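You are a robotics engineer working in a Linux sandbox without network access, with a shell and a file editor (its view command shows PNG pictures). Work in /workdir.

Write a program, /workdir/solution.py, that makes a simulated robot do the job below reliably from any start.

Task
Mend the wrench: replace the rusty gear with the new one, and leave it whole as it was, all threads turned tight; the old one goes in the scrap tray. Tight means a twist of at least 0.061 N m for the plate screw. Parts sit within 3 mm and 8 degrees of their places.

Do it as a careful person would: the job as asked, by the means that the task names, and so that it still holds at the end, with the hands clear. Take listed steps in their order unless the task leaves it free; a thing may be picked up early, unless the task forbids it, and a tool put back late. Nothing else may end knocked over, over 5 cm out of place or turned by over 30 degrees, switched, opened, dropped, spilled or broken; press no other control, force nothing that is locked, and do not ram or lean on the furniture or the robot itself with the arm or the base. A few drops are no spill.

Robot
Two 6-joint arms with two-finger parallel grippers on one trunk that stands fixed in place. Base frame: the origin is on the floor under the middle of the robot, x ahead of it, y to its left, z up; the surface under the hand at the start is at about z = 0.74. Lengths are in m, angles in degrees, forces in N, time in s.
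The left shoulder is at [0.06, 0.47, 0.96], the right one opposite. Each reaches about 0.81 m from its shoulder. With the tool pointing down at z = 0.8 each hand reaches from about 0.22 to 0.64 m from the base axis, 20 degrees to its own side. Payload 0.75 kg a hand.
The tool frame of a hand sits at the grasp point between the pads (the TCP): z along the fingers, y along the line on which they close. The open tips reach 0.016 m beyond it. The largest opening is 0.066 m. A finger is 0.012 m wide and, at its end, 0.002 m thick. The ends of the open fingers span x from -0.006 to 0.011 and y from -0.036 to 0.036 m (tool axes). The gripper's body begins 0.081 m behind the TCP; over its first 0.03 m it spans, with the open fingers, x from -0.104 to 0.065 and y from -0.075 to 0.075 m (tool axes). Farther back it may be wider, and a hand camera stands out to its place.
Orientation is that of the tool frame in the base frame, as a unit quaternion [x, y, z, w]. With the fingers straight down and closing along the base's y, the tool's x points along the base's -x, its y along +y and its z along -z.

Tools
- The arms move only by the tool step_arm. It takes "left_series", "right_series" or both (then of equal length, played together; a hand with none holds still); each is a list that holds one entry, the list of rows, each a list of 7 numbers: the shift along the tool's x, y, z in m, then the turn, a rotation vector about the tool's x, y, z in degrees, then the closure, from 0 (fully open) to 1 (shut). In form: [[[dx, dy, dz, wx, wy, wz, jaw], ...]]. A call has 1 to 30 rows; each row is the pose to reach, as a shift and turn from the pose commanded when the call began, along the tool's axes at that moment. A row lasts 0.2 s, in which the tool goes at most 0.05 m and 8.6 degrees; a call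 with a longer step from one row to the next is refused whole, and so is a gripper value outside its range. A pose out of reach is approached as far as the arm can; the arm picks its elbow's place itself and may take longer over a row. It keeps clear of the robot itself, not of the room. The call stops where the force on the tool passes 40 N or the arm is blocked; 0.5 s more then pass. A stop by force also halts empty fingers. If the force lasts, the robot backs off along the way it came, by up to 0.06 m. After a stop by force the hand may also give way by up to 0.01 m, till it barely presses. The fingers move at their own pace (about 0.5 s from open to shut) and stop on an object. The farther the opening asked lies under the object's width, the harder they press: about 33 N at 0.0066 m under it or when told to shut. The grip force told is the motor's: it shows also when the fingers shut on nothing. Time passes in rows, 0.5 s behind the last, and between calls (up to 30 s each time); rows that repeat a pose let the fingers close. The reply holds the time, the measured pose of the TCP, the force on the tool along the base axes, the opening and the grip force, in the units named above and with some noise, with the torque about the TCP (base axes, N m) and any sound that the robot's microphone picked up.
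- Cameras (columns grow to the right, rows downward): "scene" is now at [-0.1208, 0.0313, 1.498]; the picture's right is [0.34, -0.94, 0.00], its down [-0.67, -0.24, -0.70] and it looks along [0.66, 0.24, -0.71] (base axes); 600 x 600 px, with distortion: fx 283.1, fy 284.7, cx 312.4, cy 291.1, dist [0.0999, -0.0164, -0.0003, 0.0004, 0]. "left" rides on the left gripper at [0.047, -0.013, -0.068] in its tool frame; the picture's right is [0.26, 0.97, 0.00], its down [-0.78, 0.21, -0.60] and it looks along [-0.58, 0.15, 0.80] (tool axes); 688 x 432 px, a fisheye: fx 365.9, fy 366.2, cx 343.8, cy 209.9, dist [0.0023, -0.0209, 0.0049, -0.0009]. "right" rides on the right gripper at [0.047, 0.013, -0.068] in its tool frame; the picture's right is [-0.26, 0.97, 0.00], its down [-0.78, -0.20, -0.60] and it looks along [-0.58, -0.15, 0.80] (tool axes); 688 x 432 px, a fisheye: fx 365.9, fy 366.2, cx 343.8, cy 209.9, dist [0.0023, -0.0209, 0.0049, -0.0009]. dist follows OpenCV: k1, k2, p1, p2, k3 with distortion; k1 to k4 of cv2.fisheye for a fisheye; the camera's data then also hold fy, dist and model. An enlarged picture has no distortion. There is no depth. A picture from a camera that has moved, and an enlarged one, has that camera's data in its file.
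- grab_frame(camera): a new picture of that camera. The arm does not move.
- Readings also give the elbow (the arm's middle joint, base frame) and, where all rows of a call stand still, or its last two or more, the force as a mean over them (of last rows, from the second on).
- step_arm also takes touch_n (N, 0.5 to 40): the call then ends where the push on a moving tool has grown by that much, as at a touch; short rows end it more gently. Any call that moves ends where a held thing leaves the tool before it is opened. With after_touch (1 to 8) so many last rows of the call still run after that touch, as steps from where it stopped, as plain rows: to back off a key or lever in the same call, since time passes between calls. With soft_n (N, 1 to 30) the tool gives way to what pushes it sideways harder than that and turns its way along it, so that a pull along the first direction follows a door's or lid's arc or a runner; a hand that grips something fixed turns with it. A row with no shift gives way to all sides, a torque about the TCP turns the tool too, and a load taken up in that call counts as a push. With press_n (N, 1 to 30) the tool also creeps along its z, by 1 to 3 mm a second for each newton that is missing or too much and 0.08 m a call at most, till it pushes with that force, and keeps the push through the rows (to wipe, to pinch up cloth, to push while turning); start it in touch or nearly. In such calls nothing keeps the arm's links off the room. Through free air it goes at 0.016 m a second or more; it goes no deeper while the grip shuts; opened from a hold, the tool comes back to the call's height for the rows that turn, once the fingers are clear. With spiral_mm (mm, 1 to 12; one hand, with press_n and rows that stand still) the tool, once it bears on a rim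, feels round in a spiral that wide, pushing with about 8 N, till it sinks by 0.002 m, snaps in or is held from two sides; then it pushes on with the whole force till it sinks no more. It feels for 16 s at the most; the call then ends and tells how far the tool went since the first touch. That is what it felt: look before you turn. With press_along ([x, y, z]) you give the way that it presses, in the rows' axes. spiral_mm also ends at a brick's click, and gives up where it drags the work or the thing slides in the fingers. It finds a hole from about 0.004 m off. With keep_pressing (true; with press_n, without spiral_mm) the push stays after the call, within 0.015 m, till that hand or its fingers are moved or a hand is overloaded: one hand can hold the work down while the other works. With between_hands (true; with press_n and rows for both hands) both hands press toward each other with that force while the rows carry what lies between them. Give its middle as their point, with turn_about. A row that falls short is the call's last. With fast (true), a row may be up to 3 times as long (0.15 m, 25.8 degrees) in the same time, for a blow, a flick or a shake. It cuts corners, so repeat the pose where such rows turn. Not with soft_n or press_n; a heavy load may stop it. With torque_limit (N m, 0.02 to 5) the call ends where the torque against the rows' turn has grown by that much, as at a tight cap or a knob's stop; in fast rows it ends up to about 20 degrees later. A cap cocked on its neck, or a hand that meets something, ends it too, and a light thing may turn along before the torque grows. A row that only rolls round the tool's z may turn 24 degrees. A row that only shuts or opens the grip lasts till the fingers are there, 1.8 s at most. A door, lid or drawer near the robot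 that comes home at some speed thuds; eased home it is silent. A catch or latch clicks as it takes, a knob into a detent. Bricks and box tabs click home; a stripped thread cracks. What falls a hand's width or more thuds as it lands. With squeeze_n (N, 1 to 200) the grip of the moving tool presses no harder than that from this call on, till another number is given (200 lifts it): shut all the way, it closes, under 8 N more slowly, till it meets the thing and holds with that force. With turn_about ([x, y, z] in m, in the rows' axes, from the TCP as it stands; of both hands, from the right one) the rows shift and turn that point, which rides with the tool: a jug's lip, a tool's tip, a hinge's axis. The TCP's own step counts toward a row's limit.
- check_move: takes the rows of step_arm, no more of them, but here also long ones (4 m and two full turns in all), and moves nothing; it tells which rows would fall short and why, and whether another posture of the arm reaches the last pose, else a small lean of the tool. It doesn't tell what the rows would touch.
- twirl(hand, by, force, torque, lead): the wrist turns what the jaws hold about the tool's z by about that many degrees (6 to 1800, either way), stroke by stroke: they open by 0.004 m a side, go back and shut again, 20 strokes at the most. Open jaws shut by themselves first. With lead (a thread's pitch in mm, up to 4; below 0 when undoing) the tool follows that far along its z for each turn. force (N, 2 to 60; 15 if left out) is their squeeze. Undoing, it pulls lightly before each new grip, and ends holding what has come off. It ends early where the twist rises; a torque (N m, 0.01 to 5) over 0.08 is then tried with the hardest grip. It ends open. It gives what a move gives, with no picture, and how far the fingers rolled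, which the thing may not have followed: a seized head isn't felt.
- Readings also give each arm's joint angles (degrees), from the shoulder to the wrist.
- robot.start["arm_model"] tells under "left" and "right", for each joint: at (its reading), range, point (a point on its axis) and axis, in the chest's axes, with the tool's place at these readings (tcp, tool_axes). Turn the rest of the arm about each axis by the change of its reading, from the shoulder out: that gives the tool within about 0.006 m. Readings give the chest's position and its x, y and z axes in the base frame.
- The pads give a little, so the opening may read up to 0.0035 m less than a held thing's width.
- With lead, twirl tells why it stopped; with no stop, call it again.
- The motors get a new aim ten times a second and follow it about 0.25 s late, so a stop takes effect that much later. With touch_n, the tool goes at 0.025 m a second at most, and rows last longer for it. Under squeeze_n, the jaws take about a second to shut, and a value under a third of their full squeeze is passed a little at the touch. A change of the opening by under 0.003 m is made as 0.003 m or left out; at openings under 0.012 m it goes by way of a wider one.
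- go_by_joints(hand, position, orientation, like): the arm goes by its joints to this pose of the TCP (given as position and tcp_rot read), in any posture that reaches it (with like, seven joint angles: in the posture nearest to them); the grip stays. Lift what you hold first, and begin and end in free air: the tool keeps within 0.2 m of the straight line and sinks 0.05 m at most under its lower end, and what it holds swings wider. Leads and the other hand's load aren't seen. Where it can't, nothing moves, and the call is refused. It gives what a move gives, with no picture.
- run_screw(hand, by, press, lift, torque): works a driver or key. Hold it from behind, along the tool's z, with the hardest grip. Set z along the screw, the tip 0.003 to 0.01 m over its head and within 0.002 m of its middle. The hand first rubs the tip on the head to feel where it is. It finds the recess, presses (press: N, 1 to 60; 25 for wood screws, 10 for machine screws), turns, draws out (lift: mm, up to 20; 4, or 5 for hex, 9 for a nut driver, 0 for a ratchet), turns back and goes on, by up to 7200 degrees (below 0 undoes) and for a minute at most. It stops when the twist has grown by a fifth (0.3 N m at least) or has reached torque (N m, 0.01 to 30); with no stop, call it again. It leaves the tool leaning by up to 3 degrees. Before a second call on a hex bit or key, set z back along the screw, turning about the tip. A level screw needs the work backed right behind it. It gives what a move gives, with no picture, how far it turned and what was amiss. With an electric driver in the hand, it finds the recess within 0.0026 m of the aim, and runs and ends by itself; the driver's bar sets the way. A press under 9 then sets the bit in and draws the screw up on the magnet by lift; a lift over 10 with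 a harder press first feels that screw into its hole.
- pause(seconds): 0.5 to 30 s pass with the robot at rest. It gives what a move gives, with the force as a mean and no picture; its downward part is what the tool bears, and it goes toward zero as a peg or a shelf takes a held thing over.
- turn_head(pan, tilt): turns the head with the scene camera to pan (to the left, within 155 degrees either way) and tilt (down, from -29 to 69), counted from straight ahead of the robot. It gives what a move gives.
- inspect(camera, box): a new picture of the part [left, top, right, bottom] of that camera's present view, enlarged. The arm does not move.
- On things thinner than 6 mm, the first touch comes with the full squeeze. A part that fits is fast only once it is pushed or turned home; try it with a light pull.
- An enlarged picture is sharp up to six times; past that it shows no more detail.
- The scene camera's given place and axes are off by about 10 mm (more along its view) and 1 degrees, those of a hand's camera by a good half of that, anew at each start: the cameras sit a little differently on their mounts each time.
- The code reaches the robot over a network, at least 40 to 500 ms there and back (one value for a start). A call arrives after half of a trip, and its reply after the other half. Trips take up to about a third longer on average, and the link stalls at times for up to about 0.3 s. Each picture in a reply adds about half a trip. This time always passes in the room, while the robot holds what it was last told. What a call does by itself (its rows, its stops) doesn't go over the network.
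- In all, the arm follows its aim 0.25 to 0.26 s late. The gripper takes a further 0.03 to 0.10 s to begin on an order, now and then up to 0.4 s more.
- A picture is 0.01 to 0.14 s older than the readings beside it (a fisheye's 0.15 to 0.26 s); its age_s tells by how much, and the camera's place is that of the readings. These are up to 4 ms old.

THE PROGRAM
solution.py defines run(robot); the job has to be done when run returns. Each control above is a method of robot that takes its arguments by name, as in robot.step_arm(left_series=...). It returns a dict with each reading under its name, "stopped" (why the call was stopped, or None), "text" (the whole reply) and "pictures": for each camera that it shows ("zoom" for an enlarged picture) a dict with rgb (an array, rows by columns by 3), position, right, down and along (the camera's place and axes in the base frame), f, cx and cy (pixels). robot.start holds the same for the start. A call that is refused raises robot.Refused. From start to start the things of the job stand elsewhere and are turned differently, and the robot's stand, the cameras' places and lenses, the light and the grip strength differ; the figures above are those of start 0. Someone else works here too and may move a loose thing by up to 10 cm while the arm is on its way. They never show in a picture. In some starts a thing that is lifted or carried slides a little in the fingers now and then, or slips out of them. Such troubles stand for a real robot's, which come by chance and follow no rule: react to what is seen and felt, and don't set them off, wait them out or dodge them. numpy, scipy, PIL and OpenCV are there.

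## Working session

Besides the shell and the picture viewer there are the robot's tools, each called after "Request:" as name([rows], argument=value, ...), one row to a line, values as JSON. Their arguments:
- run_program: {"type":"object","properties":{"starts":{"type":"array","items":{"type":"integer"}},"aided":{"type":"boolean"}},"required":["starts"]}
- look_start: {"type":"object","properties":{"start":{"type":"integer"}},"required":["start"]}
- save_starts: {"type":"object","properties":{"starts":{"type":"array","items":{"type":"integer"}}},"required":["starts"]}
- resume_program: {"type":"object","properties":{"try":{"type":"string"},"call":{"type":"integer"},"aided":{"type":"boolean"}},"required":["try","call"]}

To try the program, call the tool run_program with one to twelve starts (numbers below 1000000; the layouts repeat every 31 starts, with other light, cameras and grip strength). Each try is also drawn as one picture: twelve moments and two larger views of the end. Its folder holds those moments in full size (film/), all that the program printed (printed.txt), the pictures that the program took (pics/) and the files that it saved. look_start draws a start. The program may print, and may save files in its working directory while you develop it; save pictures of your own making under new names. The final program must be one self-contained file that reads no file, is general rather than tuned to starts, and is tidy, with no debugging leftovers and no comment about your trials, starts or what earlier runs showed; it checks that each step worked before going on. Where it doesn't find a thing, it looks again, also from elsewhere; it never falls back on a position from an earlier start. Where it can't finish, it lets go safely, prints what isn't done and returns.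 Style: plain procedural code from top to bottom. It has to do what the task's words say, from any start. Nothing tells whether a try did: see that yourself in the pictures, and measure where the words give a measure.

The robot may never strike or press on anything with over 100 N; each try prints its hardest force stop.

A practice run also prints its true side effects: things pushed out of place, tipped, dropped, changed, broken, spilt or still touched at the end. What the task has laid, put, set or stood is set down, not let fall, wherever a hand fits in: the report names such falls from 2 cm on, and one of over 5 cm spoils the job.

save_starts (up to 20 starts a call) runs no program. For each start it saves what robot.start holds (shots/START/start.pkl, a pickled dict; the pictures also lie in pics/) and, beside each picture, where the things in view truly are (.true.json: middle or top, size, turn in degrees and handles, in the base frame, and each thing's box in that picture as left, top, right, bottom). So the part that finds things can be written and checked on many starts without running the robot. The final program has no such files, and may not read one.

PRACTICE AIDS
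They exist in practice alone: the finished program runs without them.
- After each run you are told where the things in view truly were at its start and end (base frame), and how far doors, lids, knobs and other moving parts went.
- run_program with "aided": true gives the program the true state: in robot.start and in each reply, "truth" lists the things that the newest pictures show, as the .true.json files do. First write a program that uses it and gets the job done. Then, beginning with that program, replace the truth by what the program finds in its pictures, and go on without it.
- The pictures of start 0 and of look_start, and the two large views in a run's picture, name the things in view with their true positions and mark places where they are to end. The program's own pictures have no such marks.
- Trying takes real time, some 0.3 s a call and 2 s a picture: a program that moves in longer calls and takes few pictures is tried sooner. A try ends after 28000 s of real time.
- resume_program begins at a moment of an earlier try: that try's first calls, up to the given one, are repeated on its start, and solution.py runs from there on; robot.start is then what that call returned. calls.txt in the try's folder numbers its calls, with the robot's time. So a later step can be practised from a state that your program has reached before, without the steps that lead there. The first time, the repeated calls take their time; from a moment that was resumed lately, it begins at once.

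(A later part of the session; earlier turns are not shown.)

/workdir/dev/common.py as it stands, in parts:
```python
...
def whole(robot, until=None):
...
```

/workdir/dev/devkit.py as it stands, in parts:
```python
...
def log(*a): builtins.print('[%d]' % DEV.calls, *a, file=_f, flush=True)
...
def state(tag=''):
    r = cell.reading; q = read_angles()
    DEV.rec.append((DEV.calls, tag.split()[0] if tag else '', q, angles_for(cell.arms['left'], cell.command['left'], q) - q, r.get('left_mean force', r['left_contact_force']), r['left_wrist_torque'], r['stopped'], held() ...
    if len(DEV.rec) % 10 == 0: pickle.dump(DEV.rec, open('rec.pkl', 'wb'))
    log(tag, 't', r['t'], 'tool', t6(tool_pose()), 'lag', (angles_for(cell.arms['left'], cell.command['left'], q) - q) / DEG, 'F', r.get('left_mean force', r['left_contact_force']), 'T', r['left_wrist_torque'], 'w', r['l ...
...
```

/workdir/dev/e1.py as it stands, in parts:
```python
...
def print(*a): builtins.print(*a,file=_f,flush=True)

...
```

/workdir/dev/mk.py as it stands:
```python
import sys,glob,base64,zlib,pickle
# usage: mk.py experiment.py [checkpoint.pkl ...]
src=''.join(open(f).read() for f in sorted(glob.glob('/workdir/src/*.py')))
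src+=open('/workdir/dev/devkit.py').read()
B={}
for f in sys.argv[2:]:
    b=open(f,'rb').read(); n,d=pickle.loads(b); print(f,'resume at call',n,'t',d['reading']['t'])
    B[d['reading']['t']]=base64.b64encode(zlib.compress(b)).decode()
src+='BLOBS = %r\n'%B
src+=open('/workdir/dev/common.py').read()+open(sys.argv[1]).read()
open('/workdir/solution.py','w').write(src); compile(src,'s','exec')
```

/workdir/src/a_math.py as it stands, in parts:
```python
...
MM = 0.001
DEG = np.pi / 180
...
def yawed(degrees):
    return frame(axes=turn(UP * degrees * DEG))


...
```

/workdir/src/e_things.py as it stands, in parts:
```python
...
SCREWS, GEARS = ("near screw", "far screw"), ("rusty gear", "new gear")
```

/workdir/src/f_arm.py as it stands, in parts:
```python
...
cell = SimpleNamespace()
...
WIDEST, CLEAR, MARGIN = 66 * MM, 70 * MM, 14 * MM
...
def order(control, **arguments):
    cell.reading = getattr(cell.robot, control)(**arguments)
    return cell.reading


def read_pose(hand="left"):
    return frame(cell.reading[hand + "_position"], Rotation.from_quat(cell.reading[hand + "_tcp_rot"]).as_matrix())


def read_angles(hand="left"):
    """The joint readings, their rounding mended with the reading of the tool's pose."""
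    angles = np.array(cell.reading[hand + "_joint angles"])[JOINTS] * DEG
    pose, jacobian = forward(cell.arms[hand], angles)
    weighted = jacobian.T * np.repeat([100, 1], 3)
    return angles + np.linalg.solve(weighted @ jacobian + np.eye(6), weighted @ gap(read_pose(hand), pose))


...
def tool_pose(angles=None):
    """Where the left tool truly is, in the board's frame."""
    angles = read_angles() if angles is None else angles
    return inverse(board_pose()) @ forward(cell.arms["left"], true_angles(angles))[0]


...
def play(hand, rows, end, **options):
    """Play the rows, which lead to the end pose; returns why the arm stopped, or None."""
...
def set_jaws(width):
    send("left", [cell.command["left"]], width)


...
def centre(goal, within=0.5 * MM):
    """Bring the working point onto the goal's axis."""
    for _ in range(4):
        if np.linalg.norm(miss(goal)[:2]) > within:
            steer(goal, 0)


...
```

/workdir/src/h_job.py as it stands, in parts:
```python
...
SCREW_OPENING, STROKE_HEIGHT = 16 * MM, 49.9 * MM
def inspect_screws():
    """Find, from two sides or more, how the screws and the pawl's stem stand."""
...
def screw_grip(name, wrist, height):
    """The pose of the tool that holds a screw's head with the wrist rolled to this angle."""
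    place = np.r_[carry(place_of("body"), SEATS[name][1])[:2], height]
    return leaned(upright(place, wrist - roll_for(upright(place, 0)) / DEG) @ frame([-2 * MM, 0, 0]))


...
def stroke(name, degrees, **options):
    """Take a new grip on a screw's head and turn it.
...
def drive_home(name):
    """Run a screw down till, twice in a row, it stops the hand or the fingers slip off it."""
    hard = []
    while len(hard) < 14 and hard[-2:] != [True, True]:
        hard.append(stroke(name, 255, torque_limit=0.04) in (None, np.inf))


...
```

```bash
cd /workdir && cat dev/lg.sh dev/strokes.py; ls dev; grep -a -E "^\[(5[4-6][0-9]|69[0-9]|7[0-2][0-9]|8[3-9][0-9]|9[0-9][0-9])\] (roll|<< wrist)" runs/038_start14/log.txt | awk '!/w 0.01[5-9]/ || /^\[5/' | sed -E 's/ +/ /g' | cut -c1-200
```

```text
awk -v a=$2 -v b=$3 '{n=substr($1,2)+0} n>=a && n<=b' /workdir/runs/$1/log.txt | grep -a -v -E "body on None|>> (stance|patches|socket|grips)|<< patches" | sed -E 's/lag \[[^]]*\] //; s/ T \[[^]]*\]//; s/ sd \[.*//; s/cam \[[^]]*\]//; s/ +/ /g; s/ t [0-9.]+//; s/array//g; s/np.float64//g' | cut -c1-${4:-150}
import sys,re
L=open(f'/workdir/runs/{sys.argv[1]}/log.txt').read().split('\n')
sel=sys.argv[2] if len(sys.argv)>2 else ''
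cur=None
for i,l in enumerate(L):
    m=re.match(r'\[(\d+)\] >> stroke (\w+) screw (\S+)',l)
    if m: cur=[int(m[1]),m[2],m[3]]; last=''; pre=''; fmax=0
    if cur:
        f=re.search(r' F \[(.*?)\]',l)
        if f: fmax=max(fmax,float(f[1].split(',')[2]))
        if ' steer ' in l: pre=re.search(r'miss (\[.*?\])',l)[1]
        if ' roll ' in l: last=l
        if '<< stroke' in l:
            n=int(l[1:l.index(']')]); z=re.search(r'tool \[(.*?)\]',last); T=re.search(r' T \[(.*?)\] w (\S+)',last); F=re.search(r' F \[(.*?)\]',last)
            tr=L[i+1].split('truth')[1] if 'truth' in L[i+1] else ''
            tr=[t for t in tr.split(';') if t.strip() and (('(-' in t)==(cur[1]=='near'))]
            if sel=='' or (sel=='-')==(cur[2][0]=='-'):
                print(cur[0],n-cur[0],cur[1],cur[2],pre,'z',z and z[1].split()[2],'Fz',F and F[1].split(',')[2],'max',fmax,'Tz',T and T[1].split(',')[2],'w',T and T[2],l.split('stroke')[1][:26],*[t.replace('plate screw','') for t in tr])
            cur=None
    if 'identify' in l and 'screw' in l: print(l[:170])
ba.py
base.py
common.py
devkit.py
dv.py
e1.py
e2.py
e3.py
e4.py
e5.py
e6.py
ed.py
geo.py
kin.py
lg.sh
lib.py
lint.py
mk.py
model0.py
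mont.py
mounts.pkl
ov.py
plot.py
projpart.py
sm.py
strokes.py
t1.py
t10.py
t11.py
t12.py
t13.py
t14.py
t15.py
t16.py
t17.py
t18.py
t2.py
t20.py
t21.py
t22.py
t3.py
t30.py
t31.py
t32.py
t4.py
t40.py
t41.py
t42.py
t5.py
t50.py
t51.py
t52.py
t53.py
t54.py
t55.py
t56.py
t57.py
t58.py
t59.py
t6.py
t60.py
t61.py
t62.py
t63.py
t7.py
t8.py
t9.py
x1.py
x10.py
x11.py
x12.py
x2.py
x20.py
x21.py
x22.py
x23.py
x24.py
x25.py
x26.py
x27.py
x3.py
x4.py
x5.py
x6.py
x7.py
x8.py
x9.py
[555] roll t 802.8 tool [-11.89 -50.56 91.58 -0.35 -0.34 51.8 ] lag [ 0.32 -0.07 -0.02 0.13 -0.17 -0.32] F [-0.4, 1.1, 1.6] T [0.01, 0.1, 0.11] w 0.0162 0.0
[556] roll t 804.0 tool [-12.1 -49.95 91.17 -0.15 -0.24 31.8 ] lag [ 0.33 -0.14 0.03 0.17 -0.37 -0.24] F [-5.0, 8.0, 0.2] T [0.01, 0.07, 0.1] w 0.0162 0.0
[557] roll t 805.2 tool [-11.99 -50.87 90.84 -0.43 -0.32 11.6 ] lag [ 0.32 -0.13 -0.06 0.05 -0.02 -0.06] F [-1.4, 2.5, 1.5] T [0.06, 0.04, 0.06] w 0.0162 0.1
[558] roll t 806.5 tool [-12.44 -50.47 90.84 -0.3 -0.17 -8.6 ] lag [ 0.32 -0.16 -0.01 0.02 -0.24 0.11] F [-7.1, 11.9, 0.4] T [-0.03, -0.08, 0.07] w 0.0162 0.0
[559] roll t 807.7 tool [-12.35 -50.66 90.86 -0.35 -0.19 -28.5 ] lag [ 0.32 -0.17 0.01 0. -0.21 0.04] F [-7.1, 10.0, -0.6] T [-0.06, -0.09, 0.06] w 0.0162 0.1
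[560] roll t 808.9 tool [-12.23 -50.45 90.84 -0.3 -0.21 -48.5 ] lag [ 0.33 -0.16 -0. 0.05 -0.22 0.08] F [-8.0, 10.8, 0.1] T [-0.07, -0.12, 0.07] w 0.0162 0.0
[560] << wrist_friction 0.07833333333333334
[699] roll t 1045.0 tool [-10.28 -49.68 50.02 -0.36 -0.11 -8.5 ] lag [-0.04 0.62 0.18 -0.02 0.34 -0.65] F [-0.2, -2.3, 1.3] T [-0.03, -0.03, 0.08] w 0.0065 29.5
[708] roll t 1057.0 tool [ -9.66 -49.39 49.45 -0.41 -0.34 -8. ] lag [-0. 0.55 -0.36 0.09 1.07 -1.15] F [-3.8, 5.3, -1.0] T [-0.26, -0.09, 0.16] w 0.007 29.5
[718] roll t 1070.4 tool [-10.69 -49.46 49.94 -0.24 -0.02 -8.1 ] lag [ 0.08 0.72 -0.04 0.04 0.44 -1.2 ] F [-0.5, 1.2, 1.7] T [-0.15, 0.01, 0.11] w 0.0067 29.3
[727] roll t 1082.4 tool [-10.68 -49.39 49.18 -0.12 -0.05 -8.5 ] lag [ 0.07 0.49 0.09 0.1 0.51 -0.87] F [5.0, -6.1, 2.5] T [0.03, 0.05, 0.17] w 0.007 28.9
[840] roll t 1266.4 tool [ 13.26 -49.94 48.7 -0.15 0.23 -29.1 ] lag [-0.01 0.01 -0.02 0.02 0.03 -0.02] F [-7.5, 8.4, -0.6] T [-0.03, -0.09, -0.11] w 0.0073 29.4
[851] roll t 1281.3 tool [ 14.21 -49.45 50.11 -0.05 -0.09 -6.5 ] lag [ 0.05 0.33 0.39 -0.03 0.68 -1.23] F [-6.0, 7.6, -1.0] T [-0.17, -0.16, 0.03] w 0.0065 29.3
[860] roll t 1293.4 tool [ 13.89 -49.39 48.23 -0.1 -0.12 -6.2 ] lag [ 0.04 0.55 0.21 -0.08 0.59 -1.22] F [-5.5, 6.3, 0.9] T [-0.2, -0.05, 0.1] w 0.007 29.0
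[869] roll t 1305.4 tool [ 13.55 -49.36 50.01 -0.12 -0.15 -6.6 ] lag [-0.02 0.33 0.13 -0.03 0.52 -1.14] F [3.7, -4.7, 3.3] T [-0.03, 0.02, 0.03] w 0.0065 28.9
[880] roll t 1319.9 tool [ 14.35 -49.31 50.28 -0.42 -0.17 -6.6 ] lag [-0.02 0.59 -0.27 -0.26 1.19 -0.9 ] F [-4.9, 4.3, 0.2] T [-0.16, -0.21, 0.06] w 0.0065 29.3
[888] roll t 1330.7 tool [ 13.36 -49.15 49.96 -0.13 0.06 -6.6 ] lag [ 0.04 0.54 0.37 -0.12 0.57 -0.92] F [-0.6, 1.6, 0.6] T [0.06, 0.0, 0.03] w 0.0065 29.3
[897] roll t 1343.0 tool [ 12.74 -49.35 48.28 -0.18 0.04 -6.6 ] lag [-0. 0.31 0.16 -0.17 0.44 -1.05] F [-3.1, 4.5, 1.3] T [-0.14, -0.09, 0.08] w 0.007 28.6
[906] roll t 1355.1 tool [ 14.01 -49.32 50.49 -0.07 -0.22 -6.7 ] lag [-0.11 0.26 0.29 -0.01 0.36 -1.02] F [0.5, -1.5, -0.1] T [0.06, -0.1, 0.05] w 0.0065 28.9
[915] roll t 1367.2 tool [ 13.66 -49.07 50.04 -0.27 -0.17 -6.8 ] lag [-0.11 0.61 -0.18 -0.1 0.8 -0.78] F [-3.1, 1.6, -1.1] T [0.01, 0.0, 0.07] w 0.0065 28.9
[933] roll t 1397.0 tool [ 13.26 -48.34 49.99 0.69 0.52 37.6 ] lag [-0.02 -0.06 0.12 0.04 -0.11 -0.05] F [0.0, 0.0, 1.7] T [0.02, 0.08, -0.03] w 0.0065 28.9
[943] roll t 1413.0 tool [ 17.62 -46.25 49.13 0.55 -0.01 153.9 ] lag [ 0. -0.06 0.11 -0.01 -0.1 0.03] F [-6.6, 9.1, 0.5] T [-0.06, -0.09, -0.08] w 0.0 20.3
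[959] roll t 1439.5 tool [ 14.79 -49.77 50.27 -0.17 -0.2 -6.3 ] lag [-0.16 0.57 0.36 -0.2 0.73 -0.68] F [7.7, -11.4, 4.1] T [-0.02, 0.18, 0.15] w 0.0065 28.8
[971] roll t 1455.1 tool [ 15.15 -49.35 48.98 -0.36 -0.01 -6.4 ] lag [-0.03 0.28 0.7 -0.19 0.61 -0.58] F [-6.1, 8.5, 0.0] T [-0.34, -0.09, 0.14] w 0.007 28.6
[983] roll t 1471.0 tool [ 12.28 -49.41 48.25 -0.14 0.11 -6.6 ] lag [ 0.17 0.56 0.15 0.08 0.05 -0.75] F [-0.1, 0.6, 3.5] T [-0.06, -0.06, 0.11] w 0.007 29.2
[992] roll t 1483.1 tool [ 14.08 -49.4 50.16 0.04 -0.18 -6.6 ] lag [-0.19 0.24 0.45 -0.14 -0.07 -0.63] F [-9.0, 9.9, 0.5] T [-0.24, -0.05, 0.08] w 0.0065 28.9
```

```bash
cd /workdir && for i in 8 9 10 11 12 21 22; do echo "## x$i"; head -c 1100 dev/x$i.py; echo; done; ls runs
```

```text
## x8
def run(robot):
    restore(Spy(robot), BLOB)
    c=np.array([-.0005,.0005,0])
    lift(upright(c+[0,0,.09],90))
    travel(upright([.083,.05,.04],90)); state()
    lower(upright([.083,.05,.019],90),force=5); snap([.083,.03,.01],.05)
    set_jaws(.046); state('open'); truth(['plate'],'left')
    cell.poses['plate']=frame([.083,.05,0])
    lift(upright([.083,.05,.05],90),8*MM); look([.083,.03,.01],.055,plate=spread([2,2,0],[0,0,2]))
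    travel(upright([0,0,.085],90),.04)
    lower(upright(c+[0,0,.061],90)); set_jaws(0,hold=2); state('shut')
    lift(upright(c+[0,0,.09],90))
    travel(upright([.075,.215,.075],90)); lower(upright([.075,.215,.056],90),force=5); set_jaws(.04); state('open')
    del cell.poses['rusty']
    g=np.array([.324-.415,.042-.088,0]); cell.poses['gear']=frame(g)@yawed(42)
    for yaw,z in ((-48,.12),(-48,.085),(42,.085)):
        travel(upright(g+[0,0,z],yaw),.05); r=look(g+[0,0,.03],.04,gear=spread([2,2,0],[0,0,3]))
    lower(upright(g+[0,0,.054],42)); set_jaws(0,hold=2); state('shut')
    cell.poses['gear']=inverse(tool_pose())@cell.poses['gear']; cell.held=['ge
## x9
def stroke(by, back=True):
    rows=[]
    j=1-.015/.066
    if back:
        rows+=[[0,0,0,0,0,float(t),j] for t in np.linspace(0,-by,15)]
        rows+=[[0,0,0,0,0,float(t),1.] for t in np.linspace(-by,0,15)]
    else:
        rows+=[[0,0,0,0,0,float(t),1.] for t in np.linspace(0,by,15)]
        cell.command['left']=cell.command['left']@yawed(by)
    cell.jaw['left']=1.
    order('step_arm',left_series=[rows]); state('stroke')
def run(robot):
    restore(Spy(robot), BLOB)
    c=np.array([-.0005,.0005,0])
    lift(upright(c+[0,0,.09],90),8*MM)
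    P=np.array([-.08,.148,0])
    travel(upright(P+[0,0,.05],90)); state()
    snap(P+[0,-.02,.03],.05)
    lower(upright(P+[0,0,.026],90),force=4); snap(P+[0,-.02,.01],.05)
    set_jaws(.046); state('open'); truth(['plate'],'left')
    cell.poses['plate']=frame(P+[0,0,.008])
    lift(upright(P+[0,0,.06],90),12*MM); r=look(P+[0,-.02,.01],.055,plate=spread([2,2,0],[0,0,2]))
    P=r['plate']['pose'][:3,3]*[1,1,0]; cell.poses['plate']=r['plate']['pose']
    lower(upright(P+[0,0,.029],90)); set_jaws(0,hold=2); state('shut')
    cell.poses['plate']
## x10
def port():
    cell.wrist_lag=WRIST_LAG.mean(0)
    cell.places = {"board": (None, frame()), "body": (None, frame([-.0005,.0003,0]))}
    cell.places.update({name: (on, frame(place)) for name, (on, place) in SEATS.items() if name != "new gear"})
    cell.places['lever']=(None,frame([0,.1,0])@yawed(-90))
def gripdoubt(name):
    M=moved_over(cell.places[name][1][:3,3]-TIPS); return M@spread([1,.2,1],[.4,2,1])@M.T
def views():
    for p,yaw in (([0,-.035,.085],-90),([0,0,.088],-90),([0,-.045,.085],0),([0,-.065,.08],90)):
        glide(upright(p,yaw),width=.066); look([0,-.04,.03],.04)
def drop_in():
    set_jaws(.046); g=lambda h: raised(place_of('plate')@upright([0,0,.022],90)@frame([-.003,0,0]),h*MM)
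    lift(g(12)); look([0,-.02,.03],.055,{'plate':flat(.5,.5)}); lower(g(0)); set_jaws(0); attach('plate','hand'); cell.point=cell.places['plate'][1][:3,3]
    def at(h,off=(0,0,0)): return seat_of('plate')@frame([off[0]*MM,off[1]*MM,h*MM])@yawed(off[2])@inverse(cell.places['plate'][1])
    lift(at(11))
    for off in ((0,0,0),(-.7,0,0),(.7,0,.5),(0,.8,0),(0,-.8,0),(-.7,0,-1),(0,0,0)):
 
## x11
def true_xy(T,name):
    g=lambda nm:[t for t in T if t['name']==nm and 'centre' in t][0]
    return np.array(g(name)['centre'][:2])-[g('wrench body')['centre'][0],.088]
def get_truth():
    T=cell.robot.grab_frame(camera='scene')['truth']
    return T.get('things',T) if isinstance(T,dict) else T
def gripdoubt(name):
    M=moved_over(cell.places[name][1][:3,3]-TIPS); return M@spread([1,.2,1],[.4,2,1])@M.T
def run(robot):
    wake(Spy(robot)); survey(); log('errors',cell.errors[:12]/DEG)
    T=get_truth(); T0=robot.start['truth']; T=list(T)+list(T0.get('things',T0) if isinstance(T0,dict) else T0)
    G=true_xy(T,'gear'); Tr=true_xy(T,'scrap tray'); log('gear',G/MM,'tray',Tr/MM); truth()
    # lever
    grip=lambda: place_of('lever')@upright([0,0,.0185],90)@frame([-.002,0,0])
    look(STEM+UP*.04,.045,{'lever':flat(.7,3),'plate':flat(.3,.3),'rusty gear':flat(.3,3)})
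    glide(leaned(raised(grip(),.025)),.024)
    lower(grip()); set_jaws(0); attach('lever','hand')
    g=tool_pose(); lift(raised(g,.02))
    look(STEM+UP*.05,.045,{'lever':gripdoubt('lever'),'pawl':flat(.5,1)})
    spot=ma
## x12
def yaws(fresh=True):
    T=cell.robot.grab_frame(camera='left')['truth'] if fresh else DEV.truth
    T=T.get('things',T) if isinstance(T,dict) else T
    return [t['yaw'] for t in T if t['name']=='plate screw']
def slow(deg,step,width,**o):
    cell.jaw['left']=1-width/WIDEST
    turns=np.linspace(0,deg,int(round(abs(deg)/step))+1)[1:]
    st=order('step_arm',left_series=[[[0,0,0,0,0,float(t),cell.jaw['left']] for t in turns]],**o)['stopped']
    cell.command['left']=read_pose() if st else cell.command['left']@yawed(deg)
    return st
def brief(tag,fresh=False): log(tag,'q6 %.1f'%(read_angles()[5]/DEG),'Tz',cell.reading['left_wrist_torque'][2],t6(tool_pose())[:3],cell.reading['left_width'],yaws(fresh))
def run(robot):
    restore(robot); name='near screw'
    travel(upright([0,-.05,.088],0),.066); look(np.array([0,-.045,.035]),.035)
    s=place_of(name)[:3,3]
    at=lambda z: leaned(upright([s[0],s[1],z*MM],60)@frame([-.0015,0,0]))
    glide(at(72),width=.016); lower(at(50),pace=2*MM)
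    for i in range(4):
        if np.hypot(*miss(at(50))[:2])>.6*MM: steer(at(50),0)
    brief('sta
## x21
R=[]
def show(tag):
    q=read_angles(); r=cell.reading; qc=angles_for(cell.arms['left'],cell.command['left'],q)
    R.append((tag,qc,q,r.get('left_mean force',r['left_contact_force']),r['left_wrist_torque']))
    log('%-8s'%tag,'cmd',(qc-DEV.q0)/DEG,'q',(q-DEV.q0)/DEG,'F',r.get('left_mean force',r['left_contact_force']),'T',r['left_wrist_torque'],'t',r['t'])
def jstep(dq,tag,hold=2):
    arm=cell.arms['left']; qc=angles_for(arm,cell.command['left'],read_angles())
    send('left',[forward(arm,qc+np.array(dq)*DEG)[0]],hold=hold); show(tag)
def run(robot):
    wake(Spy(robot)); stand_back('right')
    for place in ([.36,.2,.87],[.46,.05,.87]):
        goal=upright(place,-45)
        r=order('go_by_joints',hand='left',position=list(map(float,place)),orientation=list(map(float,Rotation.from_matrix(goal[:3,:3]).as_quat())))
        log(r['text'][:400]); cell.command['left']=goal
        DEV.q0=angles_for(cell.arms['left'],cell.command['left'],read_angles()); log(DEV.q0/DEG); show('start')
        jstep(np.zeros(6),'none')
        for j,d in ((0,.12),(1,.25),(2,.2),(3,.1),(4,.1),(5,.12)):

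## x22
def series(tag,dqs,n=12,hold=2,**opt):
    arm=cell.arms['left']; Q=[]
    for i in range(n):
        qc=angles_for(arm,cell.command['left'],read_angles())
        if tag.startswith('c '): P=[nudged(cell.command['left'],(-1)**i*np.array(dq)*U6) for dq in dqs]
        else: P=[forward(arm,qc+(-1)**i*np.array(dq)*DEG)[0] for dq in dqs]
        P+=P[-1:]*hold
        S=[inverse(cell.command['left'])@p for p in P]
        play('left',[np.r_[s[:3,3],turn_vector(s)/DEG] for s in S],P[-1],**opt)
        Q.append(-read_lag()/DEG)
    Q=np.array(Q); log('%-16s'%tag,'rms step',np.sqrt(np.mean(np.diff(Q,axis=0)**2,0))[2:5],'q4',Q[:,4])
def run(robot):
    wake(Spy(robot)); stand_back('right')
    send('left',[upright([.46,.05,.87],-45)],16*MM,hold=3)
    e=np.eye(6)
    series('roll1',[e[5]])
    series('roll1+tiny',[e[5],e[5]*1.05])
    series('roll1+3tiny',[e[5]*(1+.05*k) for k in range(4)])
    series('roll 10x.1',[e[5]*.1*k for k in range(1,11)])
    series('roll1 hold8',[e[5]],hold=8)
    series('roll20+tiny',[e[5]*8,e[5]*16,e[5]*16.05])
    series('sh.3',[e[1]*.3])
    series('sh.3+tiny',
003_start0
004_start0
005_start0
005_start1
005_start3
006_start0
006_start1
006_start3
007_start0
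008_start3
009_start3
010_start3
011_start3
012_start3
013_start3
014_start3
015_start3
016_start3
017_start3
018_start3
019_start3
020_start3
021_start0
021_start6
022_start0
023_start0
023_start3
023_start6
024_start6
025_start6
026_start2
026_start6
027_start2
027_start6
028_start0
028_start1
028_start2
028_start3
029_start1
030_start0
030_start1
030_start2
030_start3
030_start4
030_start5
031_start0
031_start4
031_start7
031_start8
032_start35
032_start37
032_start39
032_start40
033_start0
033_start9
034_start0
034_start9
035_start3
036_start39
037_start35
038_start1
038_start10
038_start13
038_start14
038_start2
038_start6
```

```bash
cd /workdir && ls pics | head -50; ls runs/038_start14 | grep -v -E "^(fit|pic)_"; sed -n 840,852p runs/038_start14/calls.txt | cut -c1-300; f=$(ls shots/*/pics/*left*.true.json | head -1); python3 -c "
import json,sys
d=json.load(open('$f'))
for t in (d if isinstance(d,list) else d.get('things',d)): print(t)
" | cut -c1-400
```

```text
l004.png
l006.png
l007.png
l008.png
m.png
m1.png
m2.png
calls.txt
cp_covered.pkl
cp_done.pkl
cp_gear.pkl
cp_lever.pkl
cp_plate.pkl
cp_rusty.pkl
cp_survey.pkl
cp_tight.pkl
film
film.png
log.txt
pics
printed.txt
rec.pkl
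solution.py
840 1266.4 s step_arm
841 1267.7 s step_arm
842 1268.9 s step_arm
843 1270.2 s step_arm
844 1272.1 s step_arm
845 1273.3 s step_arm
846 1274.5 s step_arm
847 1275.8 s step_arm
848 1276.9 s step_arm
849 1278.1 s step_arm
850 1279.3 s step_arm
851 1281.3 s step_arm
852 1282.3 s step_arm
{'name': 'gear', 'centre': [0.333, 0.223, 0.779], 'size': [0.043, 0.043, 0.055], 'yaw': 147.0, 'tilt': 0, 'foot_top_z': [0.752, 0.807], 'box': [295, -23, 344, 22]}
{'name': 'ratchet cover plate', 'centre': [0.415, 0.07, 0.786], 'size': [0.096, 0.06, 0.012], 'yaw': -90.0, 'tilt': 0, 'foot_top_z': [0.78, 0.792], 'box': [103, 28, 202, 103]}
{'name': 'plate screw', 'centre': [0.403, 0.038, 0.78], 'size': [0.008, 0.008, 0.017], 'yaw': -90.0, 'tilt': 0, 'foot_top_z': [0.772, 0.789], 'box': [117, 47, 128, 57]}
{'name': 'plate screw', 'centre': [0.427, 0.038, 0.78], 'size': [0.008, 0.008, 0.017], 'yaw': -90.0, 'tilt': 0, 'foot_top_z': [0.772, 0.789], 'box': [117, 68, 127, 80]}
{'name': 'red reversing lever', 'centre': [0.415, 0.05, 0.791], 'size': [0.032, 0.014, 0.013], 'yaw': -90.0, 'tilt': 0, 'foot_top_z': [0.784, 0.797], 'box': [112, 55, 148, 78]}
{'name': 'rusty gear', 'centre': [0.415, 0.088, 0.785], 'size': [0.043, 0.043, 0.055], 'yaw': -90.0, 'tilt': 0, 'foot_top_z': [0.758, 0.813], 'box': [145, 51, 180, 86]}
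{'name': 'scrap tray', 'top': [0.49, 0.303, 0.756], 'size': [0.1, 0.086], 'yaw': -90.0}
{'name': 'wrench body', 'centre': [0.415, -0.031, 0.766], 'size': [0.302, 0.064, 0.028], 'yaw': -90.0, 'tilt': 0, 'foot_top_z': [0.752, 0.78], 'box': [-23, -20, 217, 133]}
{'name': 'yellow t-handle hex key', 'centre': [0.47, -0.277, 0.811], 'size': [0.076, 0.015, 0.111], 'yaw': -90.0, 'tilt': 0, 'foot_top_z': [0.756, 0.867], 'box': [-53, 102, -45, 111]}
{'name': 'blue work board', 'centre': [0.45, 0.018, 0.767], 'size': [0.72, 0.32, 0.054], 'yaw': -90.0, 'tilt': 0, 'foot_top_z': [0.74, 0.794], 'box': [-61, -136, 493, 233]}
{'name': 'scrap tray', 'centre': [0.49, 0.303, 0.766], 'size': [0.115, 0.1, 0.028], 'yaw': -90.0, 'tilt': 0, 'foot_top_z': [0.752, 0.78], 'box': [303, 104, 424, 205]}
```

```bash
cd /workdir && tail -n +19 dev/x12.py; grep -a -l "q6" runs/0*/log.txt runs/0*/printed.txt | head; grep -a -h "q6" runs/0{1,2}*/log.txt runs/0{1,2}*/printed.txt 2>/dev/null | cut -c1-140 | head -90
```

```text
        if np.hypot(*miss(at(50))[:2])>.6*MM: steer(at(50),0)
    brief('start',True); log(cell.reading['text'])
    for d in (2,-2):
        for i in range(5): slow(d,1,.016); brief('open %d'%d)
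    set_jaws(0)
    for i in range(16): slow(-2,1,0); brief('undo',i%4==3)
    for i in range(28): slow(2,1,0); brief('tighten',i%4==3)
    for lim in (.02,.04,.05,.06,.07,.08,.09,.1,.12):
        for k in range(4):
            y=yaws()[0]
            if y>-62: break
            slow(-(-58-y),8,0)
        set_jaws(.016); roll(t6(tool_pose())[5]-80,.016); set_jaws(0); brief('before',True)
        st=slow(60,2,0,torque_limit=lim); brief('LIMIT %s %s'%(lim,bool(st)),True)
runs/022_start0/log.txt
[81] start q6 111.8 Tz 0.11 [-12.42 -47.55  47.9 ] 0.0159 [-90.0, -90.0]
[82] open 2 q6 110.1 Tz 0.13 [-11.79 -47.92  47.95] 0.016 [-90.0, -90.0]
[83] open 2 q6 108.2 Tz 0.1 [-11.42 -47.91  47.95] 0.016 [-90.0, -90.0]
[84] open 2 q6 106.0 Tz 0.13 [-11.04 -47.78  47.88] 0.0164 [-90.0, -90.0]
[85] open 2 q6 104.0 Tz 0.09 [-10.93 -47.79  47.88] 0.0164 [-90.0, -90.0]
[86] open 2 q6 102.1 Tz 0.12 [-10.68 -48.58  47.68] 0.0163 [-90.0, -90.0]
[87] open -2 q6 102.9 Tz -0.18 [-10.47 -48.5   47.66] 0.0164 [-90.0, -90.0]
[88] open -2 q6 105.2 Tz -0.12 [-10.34 -48.3   47.68] 0.0166 [-90.0, -90.0]
[89] open -2 q6 107.3 Tz -0.14 [-10.13 -47.91  47.77] 0.0165 [-90.0, -90.0]
[90] open -2 q6 109.0 Tz -0.16 [-10.14 -47.92  47.77] 0.0164 [-90.0, -90.0]
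[91] open -2 q6 111.2 Tz -0.17 [-10.16 -47.9   47.75] 0.0163 [-90.0, -90.0]
[93] undo q6 113.1 Tz -0.17 [-11.08 -47.82  47.94] 0.0068 [-88.0, -90.0]
[94] undo q6 115.1 Tz -0.18 [-11.08 -47.83  47.93] 0.0068 [-87.0, -90.0]
[95] undo q6 117.1 Tz -0.23 [-11.16 -47.73  47.93] 0.0068 [-85.0, -90.0]
[97] undo q6 119.0 Tz -0.2 [-11.26 -47.76  47.93] 0.0068 [-83.0, -90.0]
[98] undo q6 121.3 Tz -0.16 [-11.24 -47.77  47.93] 0.0068 [-81.0, -90.0]
[99] undo q6 123.2 Tz -0.14 [-11.37 -47.78  47.83] 0.0068 [-79.0, -90.0]
[100] undo q6 125.1 Tz -0.15 [-11.72 -47.6   47.83] 0.0068 [-77.0, -90.0]
[102] undo q6 127.3 Tz -0.15 [-11.6  -47.61  47.84] 0.0068 [-75.0, -90.0]
[103] undo q6 129.0 Tz -0.15 [-11.7  -47.58  47.83] 0.0068 [-73.0, -90.0]
[104] undo q6 131.5 Tz -0.13 [-11.79 -47.62  47.83] 0.0068 [-71.0, -90.0]
[105] undo q6 133.4 Tz -0.16 [-11.9  -47.6   47.82] 0.0068 [-69.0, -90.0]
[107] undo q6 135.3 Tz -0.12 [-11.88 -47.61  47.82] 0.0068 [-67.0, -90.0]
[108] undo q6 137.1 Tz -0.16 [-11.99 -47.6   47.82] 0.0068 [-65.0, -90.0]
[109] undo q6 139.4 Tz -0.16 [-11.99 -47.71  47.82] 0.0068 [-63.0, -90.0]
[110] undo q6 141.4 Tz -0.1 [-12.1  -47.68  47.71] 0.0068 [-61.0, -90.0]
[112] undo q6 143.1 Tz -0.16 [-12.19 -47.56  47.85] 0.0068 [-59.0, -90.0]
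[113] tighten q6 142.0 Tz 0.07 [-12.18 -47.66  47.82] 0.0068 [-60.0, -90.0]
[114] tighten q6 140.0 Tz 0.11 [-12.22 -47.5   47.85] 0.0068 [-62.0, -90.0]
[115] tighten q6 137.8 Tz 0.09 [-12.2  -47.51  47.83] 0.0068 [-64.0, -90.0]
[117] tighten q6 136.1 Tz 0.1 [-12.01 -47.61  47.85] 0.0068 [-66.0, -90.0]
[118] tighten q6 134.1 Tz 0.1 [-12.03 -47.59  47.84] 0.0068 [-68.0, -90.0]
[119] tighten q6 132.0 Tz 0.11 [-11.94 -47.59  47.82] 0.0068 [-70.0, -90.0]
[120] tighten q6 130.1 Tz 0.09 [-11.91 -47.61  47.83] 0.0068 [-72.0, -90.0]
[122] tighten q6 127.9 Tz 0.14 [-11.83 -47.6   47.85] 0.0068 [-74.0, -90.0]
[123] tighten q6 126.2 Tz 0.13 [-11.63 -47.7   47.86] 0.0068 [-76.0, -90.0]
[124] tighten q6 124.0 Tz 0.1 [-11.65 -47.69  47.85] 0.0068 [-78.0, -90.0]
[125] tighten q6 121.9 Tz 0.09 [-11.63 -47.7   47.86] 0.0068 [-80.0, -90.0]
[127] tighten q6 120.0 Tz 0.11 [-11.52 -47.7   47.94] 0.0068 [-82.0, -90.0]
[128] tighten q6 118.0 Tz 0.14 [-11.44 -47.81  47.94] 0.0068 [-84.0, -90.0]
[129] tighten q6 116.0 Tz 0.18 [-11.43 -47.84  47.94] 0.0068 [-86.0, -90.0]
[130] tighten q6 113.9 Tz 0.14 [-11.35 -47.81  47.94] 0.0068 [-87.0, -90.0]
[132] tighten q6 111.9 Tz 0.15 [-11.24 -47.81  47.94] 0.0068 [-89.0, -90.0]
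[133] tighten q6 110.0 Tz 0.16 [-11.05 -47.8   47.83] 0.0068 [-90.0, -90.0]
[134] tighten q6 107.9 Tz 0.17 [-11.06 -47.78  47.82] 0.0068 [-91.0, -90.0]
[135] tighten q6 106.0 Tz 0.14 [-11.05 -47.89  47.83] 0.0068 [-92.0, -90.0]
[137] tighten q6 104.0 Tz 0.13 [-10.92 -47.94  47.84] 0.0068 [-93.0, -90.0]
[138] tighten q6 102.2 Tz 0.19 [-10.94 -48.02  47.84] 0.0068 [-93.0, -90.0]
[139] tighten q6 100.2 Tz 0.21 [-10.97 -48.09  47.84] 0.0068 [-94.0, -90.0]
[140] tighten q6 98.3 Tz 0.22 [-10.96 -48.13  47.8 ] 0.0068 [-94.0, -90.0]
[142] tighten q6 96.4 Tz 0.16 [-10.79 -48.28  47.82] 0.007 [-95.0, -90.0]
[143] tighten q6 94.2 Tz 0.23 [-10.95 -48.24  47.82] 0.007 [-95.0, -90.0]
[144] tighten q6 92.2 Tz 0.24 [-10.96 -48.22  47.91] 0.0072 [-95.0, -90.0]
[145] tighten q6 90.1 Tz 0.24 [-10.79 -48.26  47.94] 0.0072 [-96.0, -90.0]
[147] tighten q6 88.2 Tz 0.25 [-10.8  -48.28  47.92] 0.0072 [-96.0, -90.0]
[156] before q6 132.4 Tz 0.08 [-12.09 -48.12  47.84] 0.007 [-58.0, -90.0]
[158] LIMIT 0.02 False q6 72.7 Tz 0.16 [-11.16 -49.1   47.93] 0.0072 [-97.0, -90.0]
[167] before q6 132.4 Tz -0.06 [-12.35 -50.01  47.81] 0.007 [-58.0, -90.0]
[169] LIMIT 0.04 True q6 97.7 Tz -0.07 [-12.78 -49.7   47.93] 0.007 [-92.0, -90.0]
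[178] before q6 132.6 Tz 0.17 [-12.57 -49.83  48.21] 0.007 [-58.0, -90.0]
[180] LIMIT 0.05 False q6 72.4 Tz 0.17 [-12.28 -49.49  48.4 ] 0.0072 [-96.0, -90.0]
[189] before q6 132.2 Tz 0.07 [-12.21 -49.5   47.81] 0.007 [-59.0, -90.0]
[191] LIMIT 0.06 False q6 72.4 Tz 0.18 [-12.32 -49.49  47.93] 0.0072 [-96.0, -90.0]
[200] before q6 132.6 Tz 0.11 [-12.53 -48.92  48.03] 0.007 [-58.0, -90.0]
[202] LIMIT 0.07 False q6 72.9 Tz 0.17 [-12.17 -49.54  48.03] 0.0072 [-96.0, -90.0]
[211] before q6 132.3 Tz 0.05 [-12.51 -48.52  47.82] 0.007 [-59.0, -90.0]
[213] LIMIT 0.08 False q6 72.5 Tz 0.11 [-11.94 -49.35  47.87] 0.0072 [-96.0, -90.0]
[222] before q6 132.4 Tz -0.02 [-12.6  -50.83  47.95] 0.007 [-58.0, -90.0]
[224] LIMIT 0.09 False q6 72.6 Tz 0.14 [-13.28 -49.92  48.  ] 0.0072 [-96.0, -90.0]
[233] before q6 132.1 Tz 0.09 [-12.69 -50.    47.97] 0.007 [-58.0, -90.0]
[235] LIMIT 0.1 False q6 72.2 Tz 0.17 [-13.45 -49.8   48.  ] 0.0072 [-96.0, -90.0]
[244] before q6 132.3 Tz 0.08 [-12.67 -50.12  48.12] 0.0068 [-60.0, -90.0]
[246] LIMIT 0.12 False q6 72.5 Tz 0.12 [-13.21 -49.85  47.9 ] 0.0072 [-96.0, -90.0]
```

```bash
cd /workdir && cat > dev/t64.py <<'EOF'
import pickle,sys,glob,numpy as np
g={}; exec(''.join(open(f).read() for f in sorted(glob.glob('/workdir/src/*.py'))),g)
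st=pickle.load(open(sorted(glob.glob('shots/*/start.pkl'))[0],'rb')); arm=g['arm_of'](st,'left')
np.set_printoptions(precision=3,suppress=True,linewidth=200)
for run in sorted(glob.glob('runs/038_start*')):
    R=pickle.load(open(run+'/rec.pkl','rb'))
    seg=np.cumsum([bool(r[6]) for r in R])
    tau=np.array([g['forward'](arm,r[2])[1].T@np.r_[r[4],r[5]] for r in R])[:,5]
    lag=np.array([r[3][5] for r in R])*180/np.pi
    ok=(np.diff(seg)==0)&np.array([not r[6] for r in R])[:-1]
    dl,dt=np.diff(lag)[ok],np.diff(tau)[ok]
    k=dl@dt/(dl@dl); res=tau-k*lag
    out=[]
    for d in (1,2,5,10,20,50,100):
        m=seg[d:]==seg[:-d]; out.append(np.std((res[d:]-res[:-d])[m])/2**.5)
    print(run,'k %.3f'%k,'corr %.2f'%np.corrcoef(dl,dt)[0,1],np.array(out))
    if '14' in run[-2:]:
        for r,t,l in zip(R,tau,lag):
            if 836<r[0]<873 or 941<r[0]<974: print(r[0],r[1],'q6 %.1f lag %.2f tau %.2f'%(r[2][5]*180/np.pi,l,t),(r[6] or '')[:20],end=' | ')
        print()
print(st['text'][:300])
EOF
python3 dev/t64.py
```

```text
runs/038_start1 k -0.180 corr -0.55 [0.053 0.051 0.054 0.055 0.056 0.052 0.056]
runs/038_start10 k -0.190 corr -0.59 [0.047 0.05  0.052 0.051 0.053 0.052 0.055]
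runs/038_start13 k -0.229 corr -0.69 [0.049 0.052 0.056 0.056 0.06  0.058 0.059]
runs/038_start14 k -0.172 corr -0.53 [0.049 0.054 0.057 0.058 0.058 0.059 0.06 ]
837 steer q6 90.1 lag -0.58 tau 0.03  | 838 steer q6 90.1 lag -0.61 tau 0.02  | 839 steer q6 90.1 lag -0.64 tau -0.01  | 840 roll q6 17.7 lag -0.02 tau -0.10 stopped in row 5 (le | 841 set_jaws q6 18.1 lag -0.44 tau -0.13  | 842 steer q6 18.3 lag -0.46 tau -0.09  | 843 steer q6 18.6 lag -0.87 tau 0.04  | 844 roll q6 119.5 lag -0.39 tau -0.05  | 845 steer q6 120.5 lag -0.90 tau -0.06  | 846 steer q6 120.5 lag -1.09 tau -0.02  | 847 steer q6 120.1 lag -0.83 tau 0.05  | 848 steer q6 120.1 lag -0.93 tau 0.07  | 849 steer q6 120.1 lag -0.96 tau -0.04  | 850 steer q6 119.9 lag -0.83 tau 0.11  | 851 roll q6 40.3 lag -1.23 tau 0.05  | 852 set_jaws q6 39.6 lag -0.54 tau 0.05  | 853 steer q6 39.6 lag -0.90 tau 0.01  | 854 steer q6 39.7 lag -0.92 tau 0.00  | 855 roll q6 119.4 lag -0.30 tau -0.09  | 856 steer q6 119.7 lag -0.43 tau -0.07  | 857 steer q6 119.7 lag -0.39 tau -0.03  | 858 steer q6 119.8 lag -0.41 tau -0.14  | 859 steer q6 120.1 lag -0.68 tau -0.03  | 860 roll q6 40.6 lag -1.22 tau 0.12  | 861 set_jaws q6 40.3 lag -0.85 tau 0.07  | 862 steer q6 40.2 lag -0.60 tau 0.07  | 863 steer q6 40.2 lag -0.56 tau 0.10  | 864 roll q6 119.9 lag -0.48 tau -0.12  | 865 steer q6 120.2 lag -0.83 tau 0.06  | 866 steer q6 120.2 lag -0.90 tau -0.04  | 867 steer q6 120.2 lag -0.98 tau 0.05  | 868 steer q6 120.2 lag -1.02 tau 0.01  | 869 roll q6 40.3 lag -1.14 tau 0.03  | 870 set_jaws q6 40.0 lag -0.88 tau 0.10  | 871 steer q6 40.0 lag -0.86 tau -0.06  | 872 steer q6 40.0 lag -0.86 tau 0.03  | 942 steer q6 90.3 lag -1.25 tau 0.09  | 943 roll q6 -159.6 lag 0.03 tau -0.07 stopped in row 13 (l | 944 set_jaws q6 -159.5 lag -0.02 tau 0.06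  | 945 follow q6 -159.5 lag -0.14 tau -0.09  | 948 follow q6 120.4 lag -0.03 tau -0.11  | 949 follow q6 119.6 lag -0.38 tau 0.07  | 950 steer q6 119.6 lag 0.09 tau -0.08  | 951 steer q6 120.0 lag -0.17 tau -0.08  | 952 steer q6 120.0 lag -0.15 tau 0.04  | 953 steer q6 120.0 lag -0.19 tau 0.06  | 954 steer q6 120.0 lag -0.19 tau 0.01  | 955 steer q6 120.0 lag -0.22 tau 0.03  | 956 steer q6 120.0 lag -0.17 tau 0.07  | 957 steer q6 120.0 lag -0.19 tau 0.04  | 958 steer q6 120.0 lag -0.23 tau 0.09  | 959 roll q6 40.4 lag -0.68 tau 0.14  | 960 set_jaws q6 40.3 lag -0.51 tau 0.10  | 961 steer q6 40.3 lag -0.38 tau 0.04  | 962 steer q6 40.3 lag -0.40 tau 0.04  | 963 roll q6 119.6 lag -0.01 tau -0.06  | 964 steer q6 119.7 lag -0.02 tau -0.06  | 965 steer q6 119.9 lag -0.17 tau -0.11  | 966 steer q6 120.0 lag -0.27 tau -0.05  | 967 steer q6 120.0 lag -0.31 tau -0.01  | 968 steer q6 120.0 lag -0.33 tau 0.02  | 969 steer q6 120.0 lag -0.36 tau 0.03  | 970 steer q6 120.0 lag -0.38 tau 0.02  | 971 roll q6 40.2 lag -0.58 tau 0.17  | 972 set_jaws q6 39.7 lag -0.11 tau 0.04  | 973 steer q6 39.7 lag -0.43 tau 0.04  | 
runs/038_start2 k -0.233 corr -0.68 [0.047 0.051 0.05  0.056 0.055 0.057 0.057]
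runs/038_start6 k -0.202 corr -0.61 [0.053 0.056 0.06  0.059 0.058 0.061 0.058]
t: 0.0
left_position: [0.3465, 0.2348, 1.0652]
left_tcp_rot: [0.001, 1.0, 0.007, -0.008]
left_contact_force: [0.1, 0.6, 0.5]
left_wrist_torque: [0.02, -0.01, 0.01]
left_width: 0.066
left_finger_force: 0.0
left_joint angles: [39.4, 3.1, 0.0, 85.3, 0.0, 92.9, 39.2]
left_elbow: [0.1179, 0.4222, 1.2558]
```

```bash
cd /workdir && cat > dev/x28.py <<'EOF'
def yaw_of(name):
    T=cell.robot.grab_frame(camera='left')['truth']
    S=sorted((t['centre'][0],t['yaw']) for t in T if t['name']=='plate screw')
    X=[t['centre'][0] for t in T if t['name'] in('ratchet cover plate','wrench body')]
    S=[y for x,y in S if not X or (x<X[0])==(name=='near screw')]
    return '%+.0f'%(-90-S[0]) if S else '?'
def axial():
    return -read_pose()[:3,2]@cell.reading['left_wrist_torque']
def creep(deg,width):
    cell.jaw['left']=1-width/WIDEST
    play('left',[[0,0,0,0,0,deg/2],[0,0,0,0,0,deg]],cell.command['left']@yawed(deg)); state('creep')
    return round(100*axial())
def run(robot):
    whole(robot,'lever')
    inspect_screws()
    for name in SCREWS:
        out=[name]
        stroke(name,-255); drive_home(name); out+=['home',yaw_of(name)]
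        for i in range(3):
            r=stroke(name,80); out+=['t%.0f z%.1f'%(100*(r or 0),tool_pose()[2,3]/MM),yaw_of(name)]
        stroke(name,-80); out+=['back',yaw_of(name)]
        r=stroke(name,60); out+=[yaw_of(name)]
        centre(screw_grip(name,read_angles()[5]/DEG,STROKE_HEIGHT),.7*MM)
        set_jaws(0); out+=['z%.1f'%(tool_pose()[2,3]/MM),'N',cell.reading['left_finger_force']]
        out+=[[creep(4,0) for i in range(14)],yaw_of(name)]
        order('pause',seconds=1); log(cell.reading['text']); out+=['pause',round(100*axial())]
        set_jaws(SCREW_OPENING)
        out+=[[creep(4,SCREW_OPENING) for i in range(6)]]
        print(*out)
EOF
python3 dev/mk.py dev/x28.py
```

```text
(no output)
```

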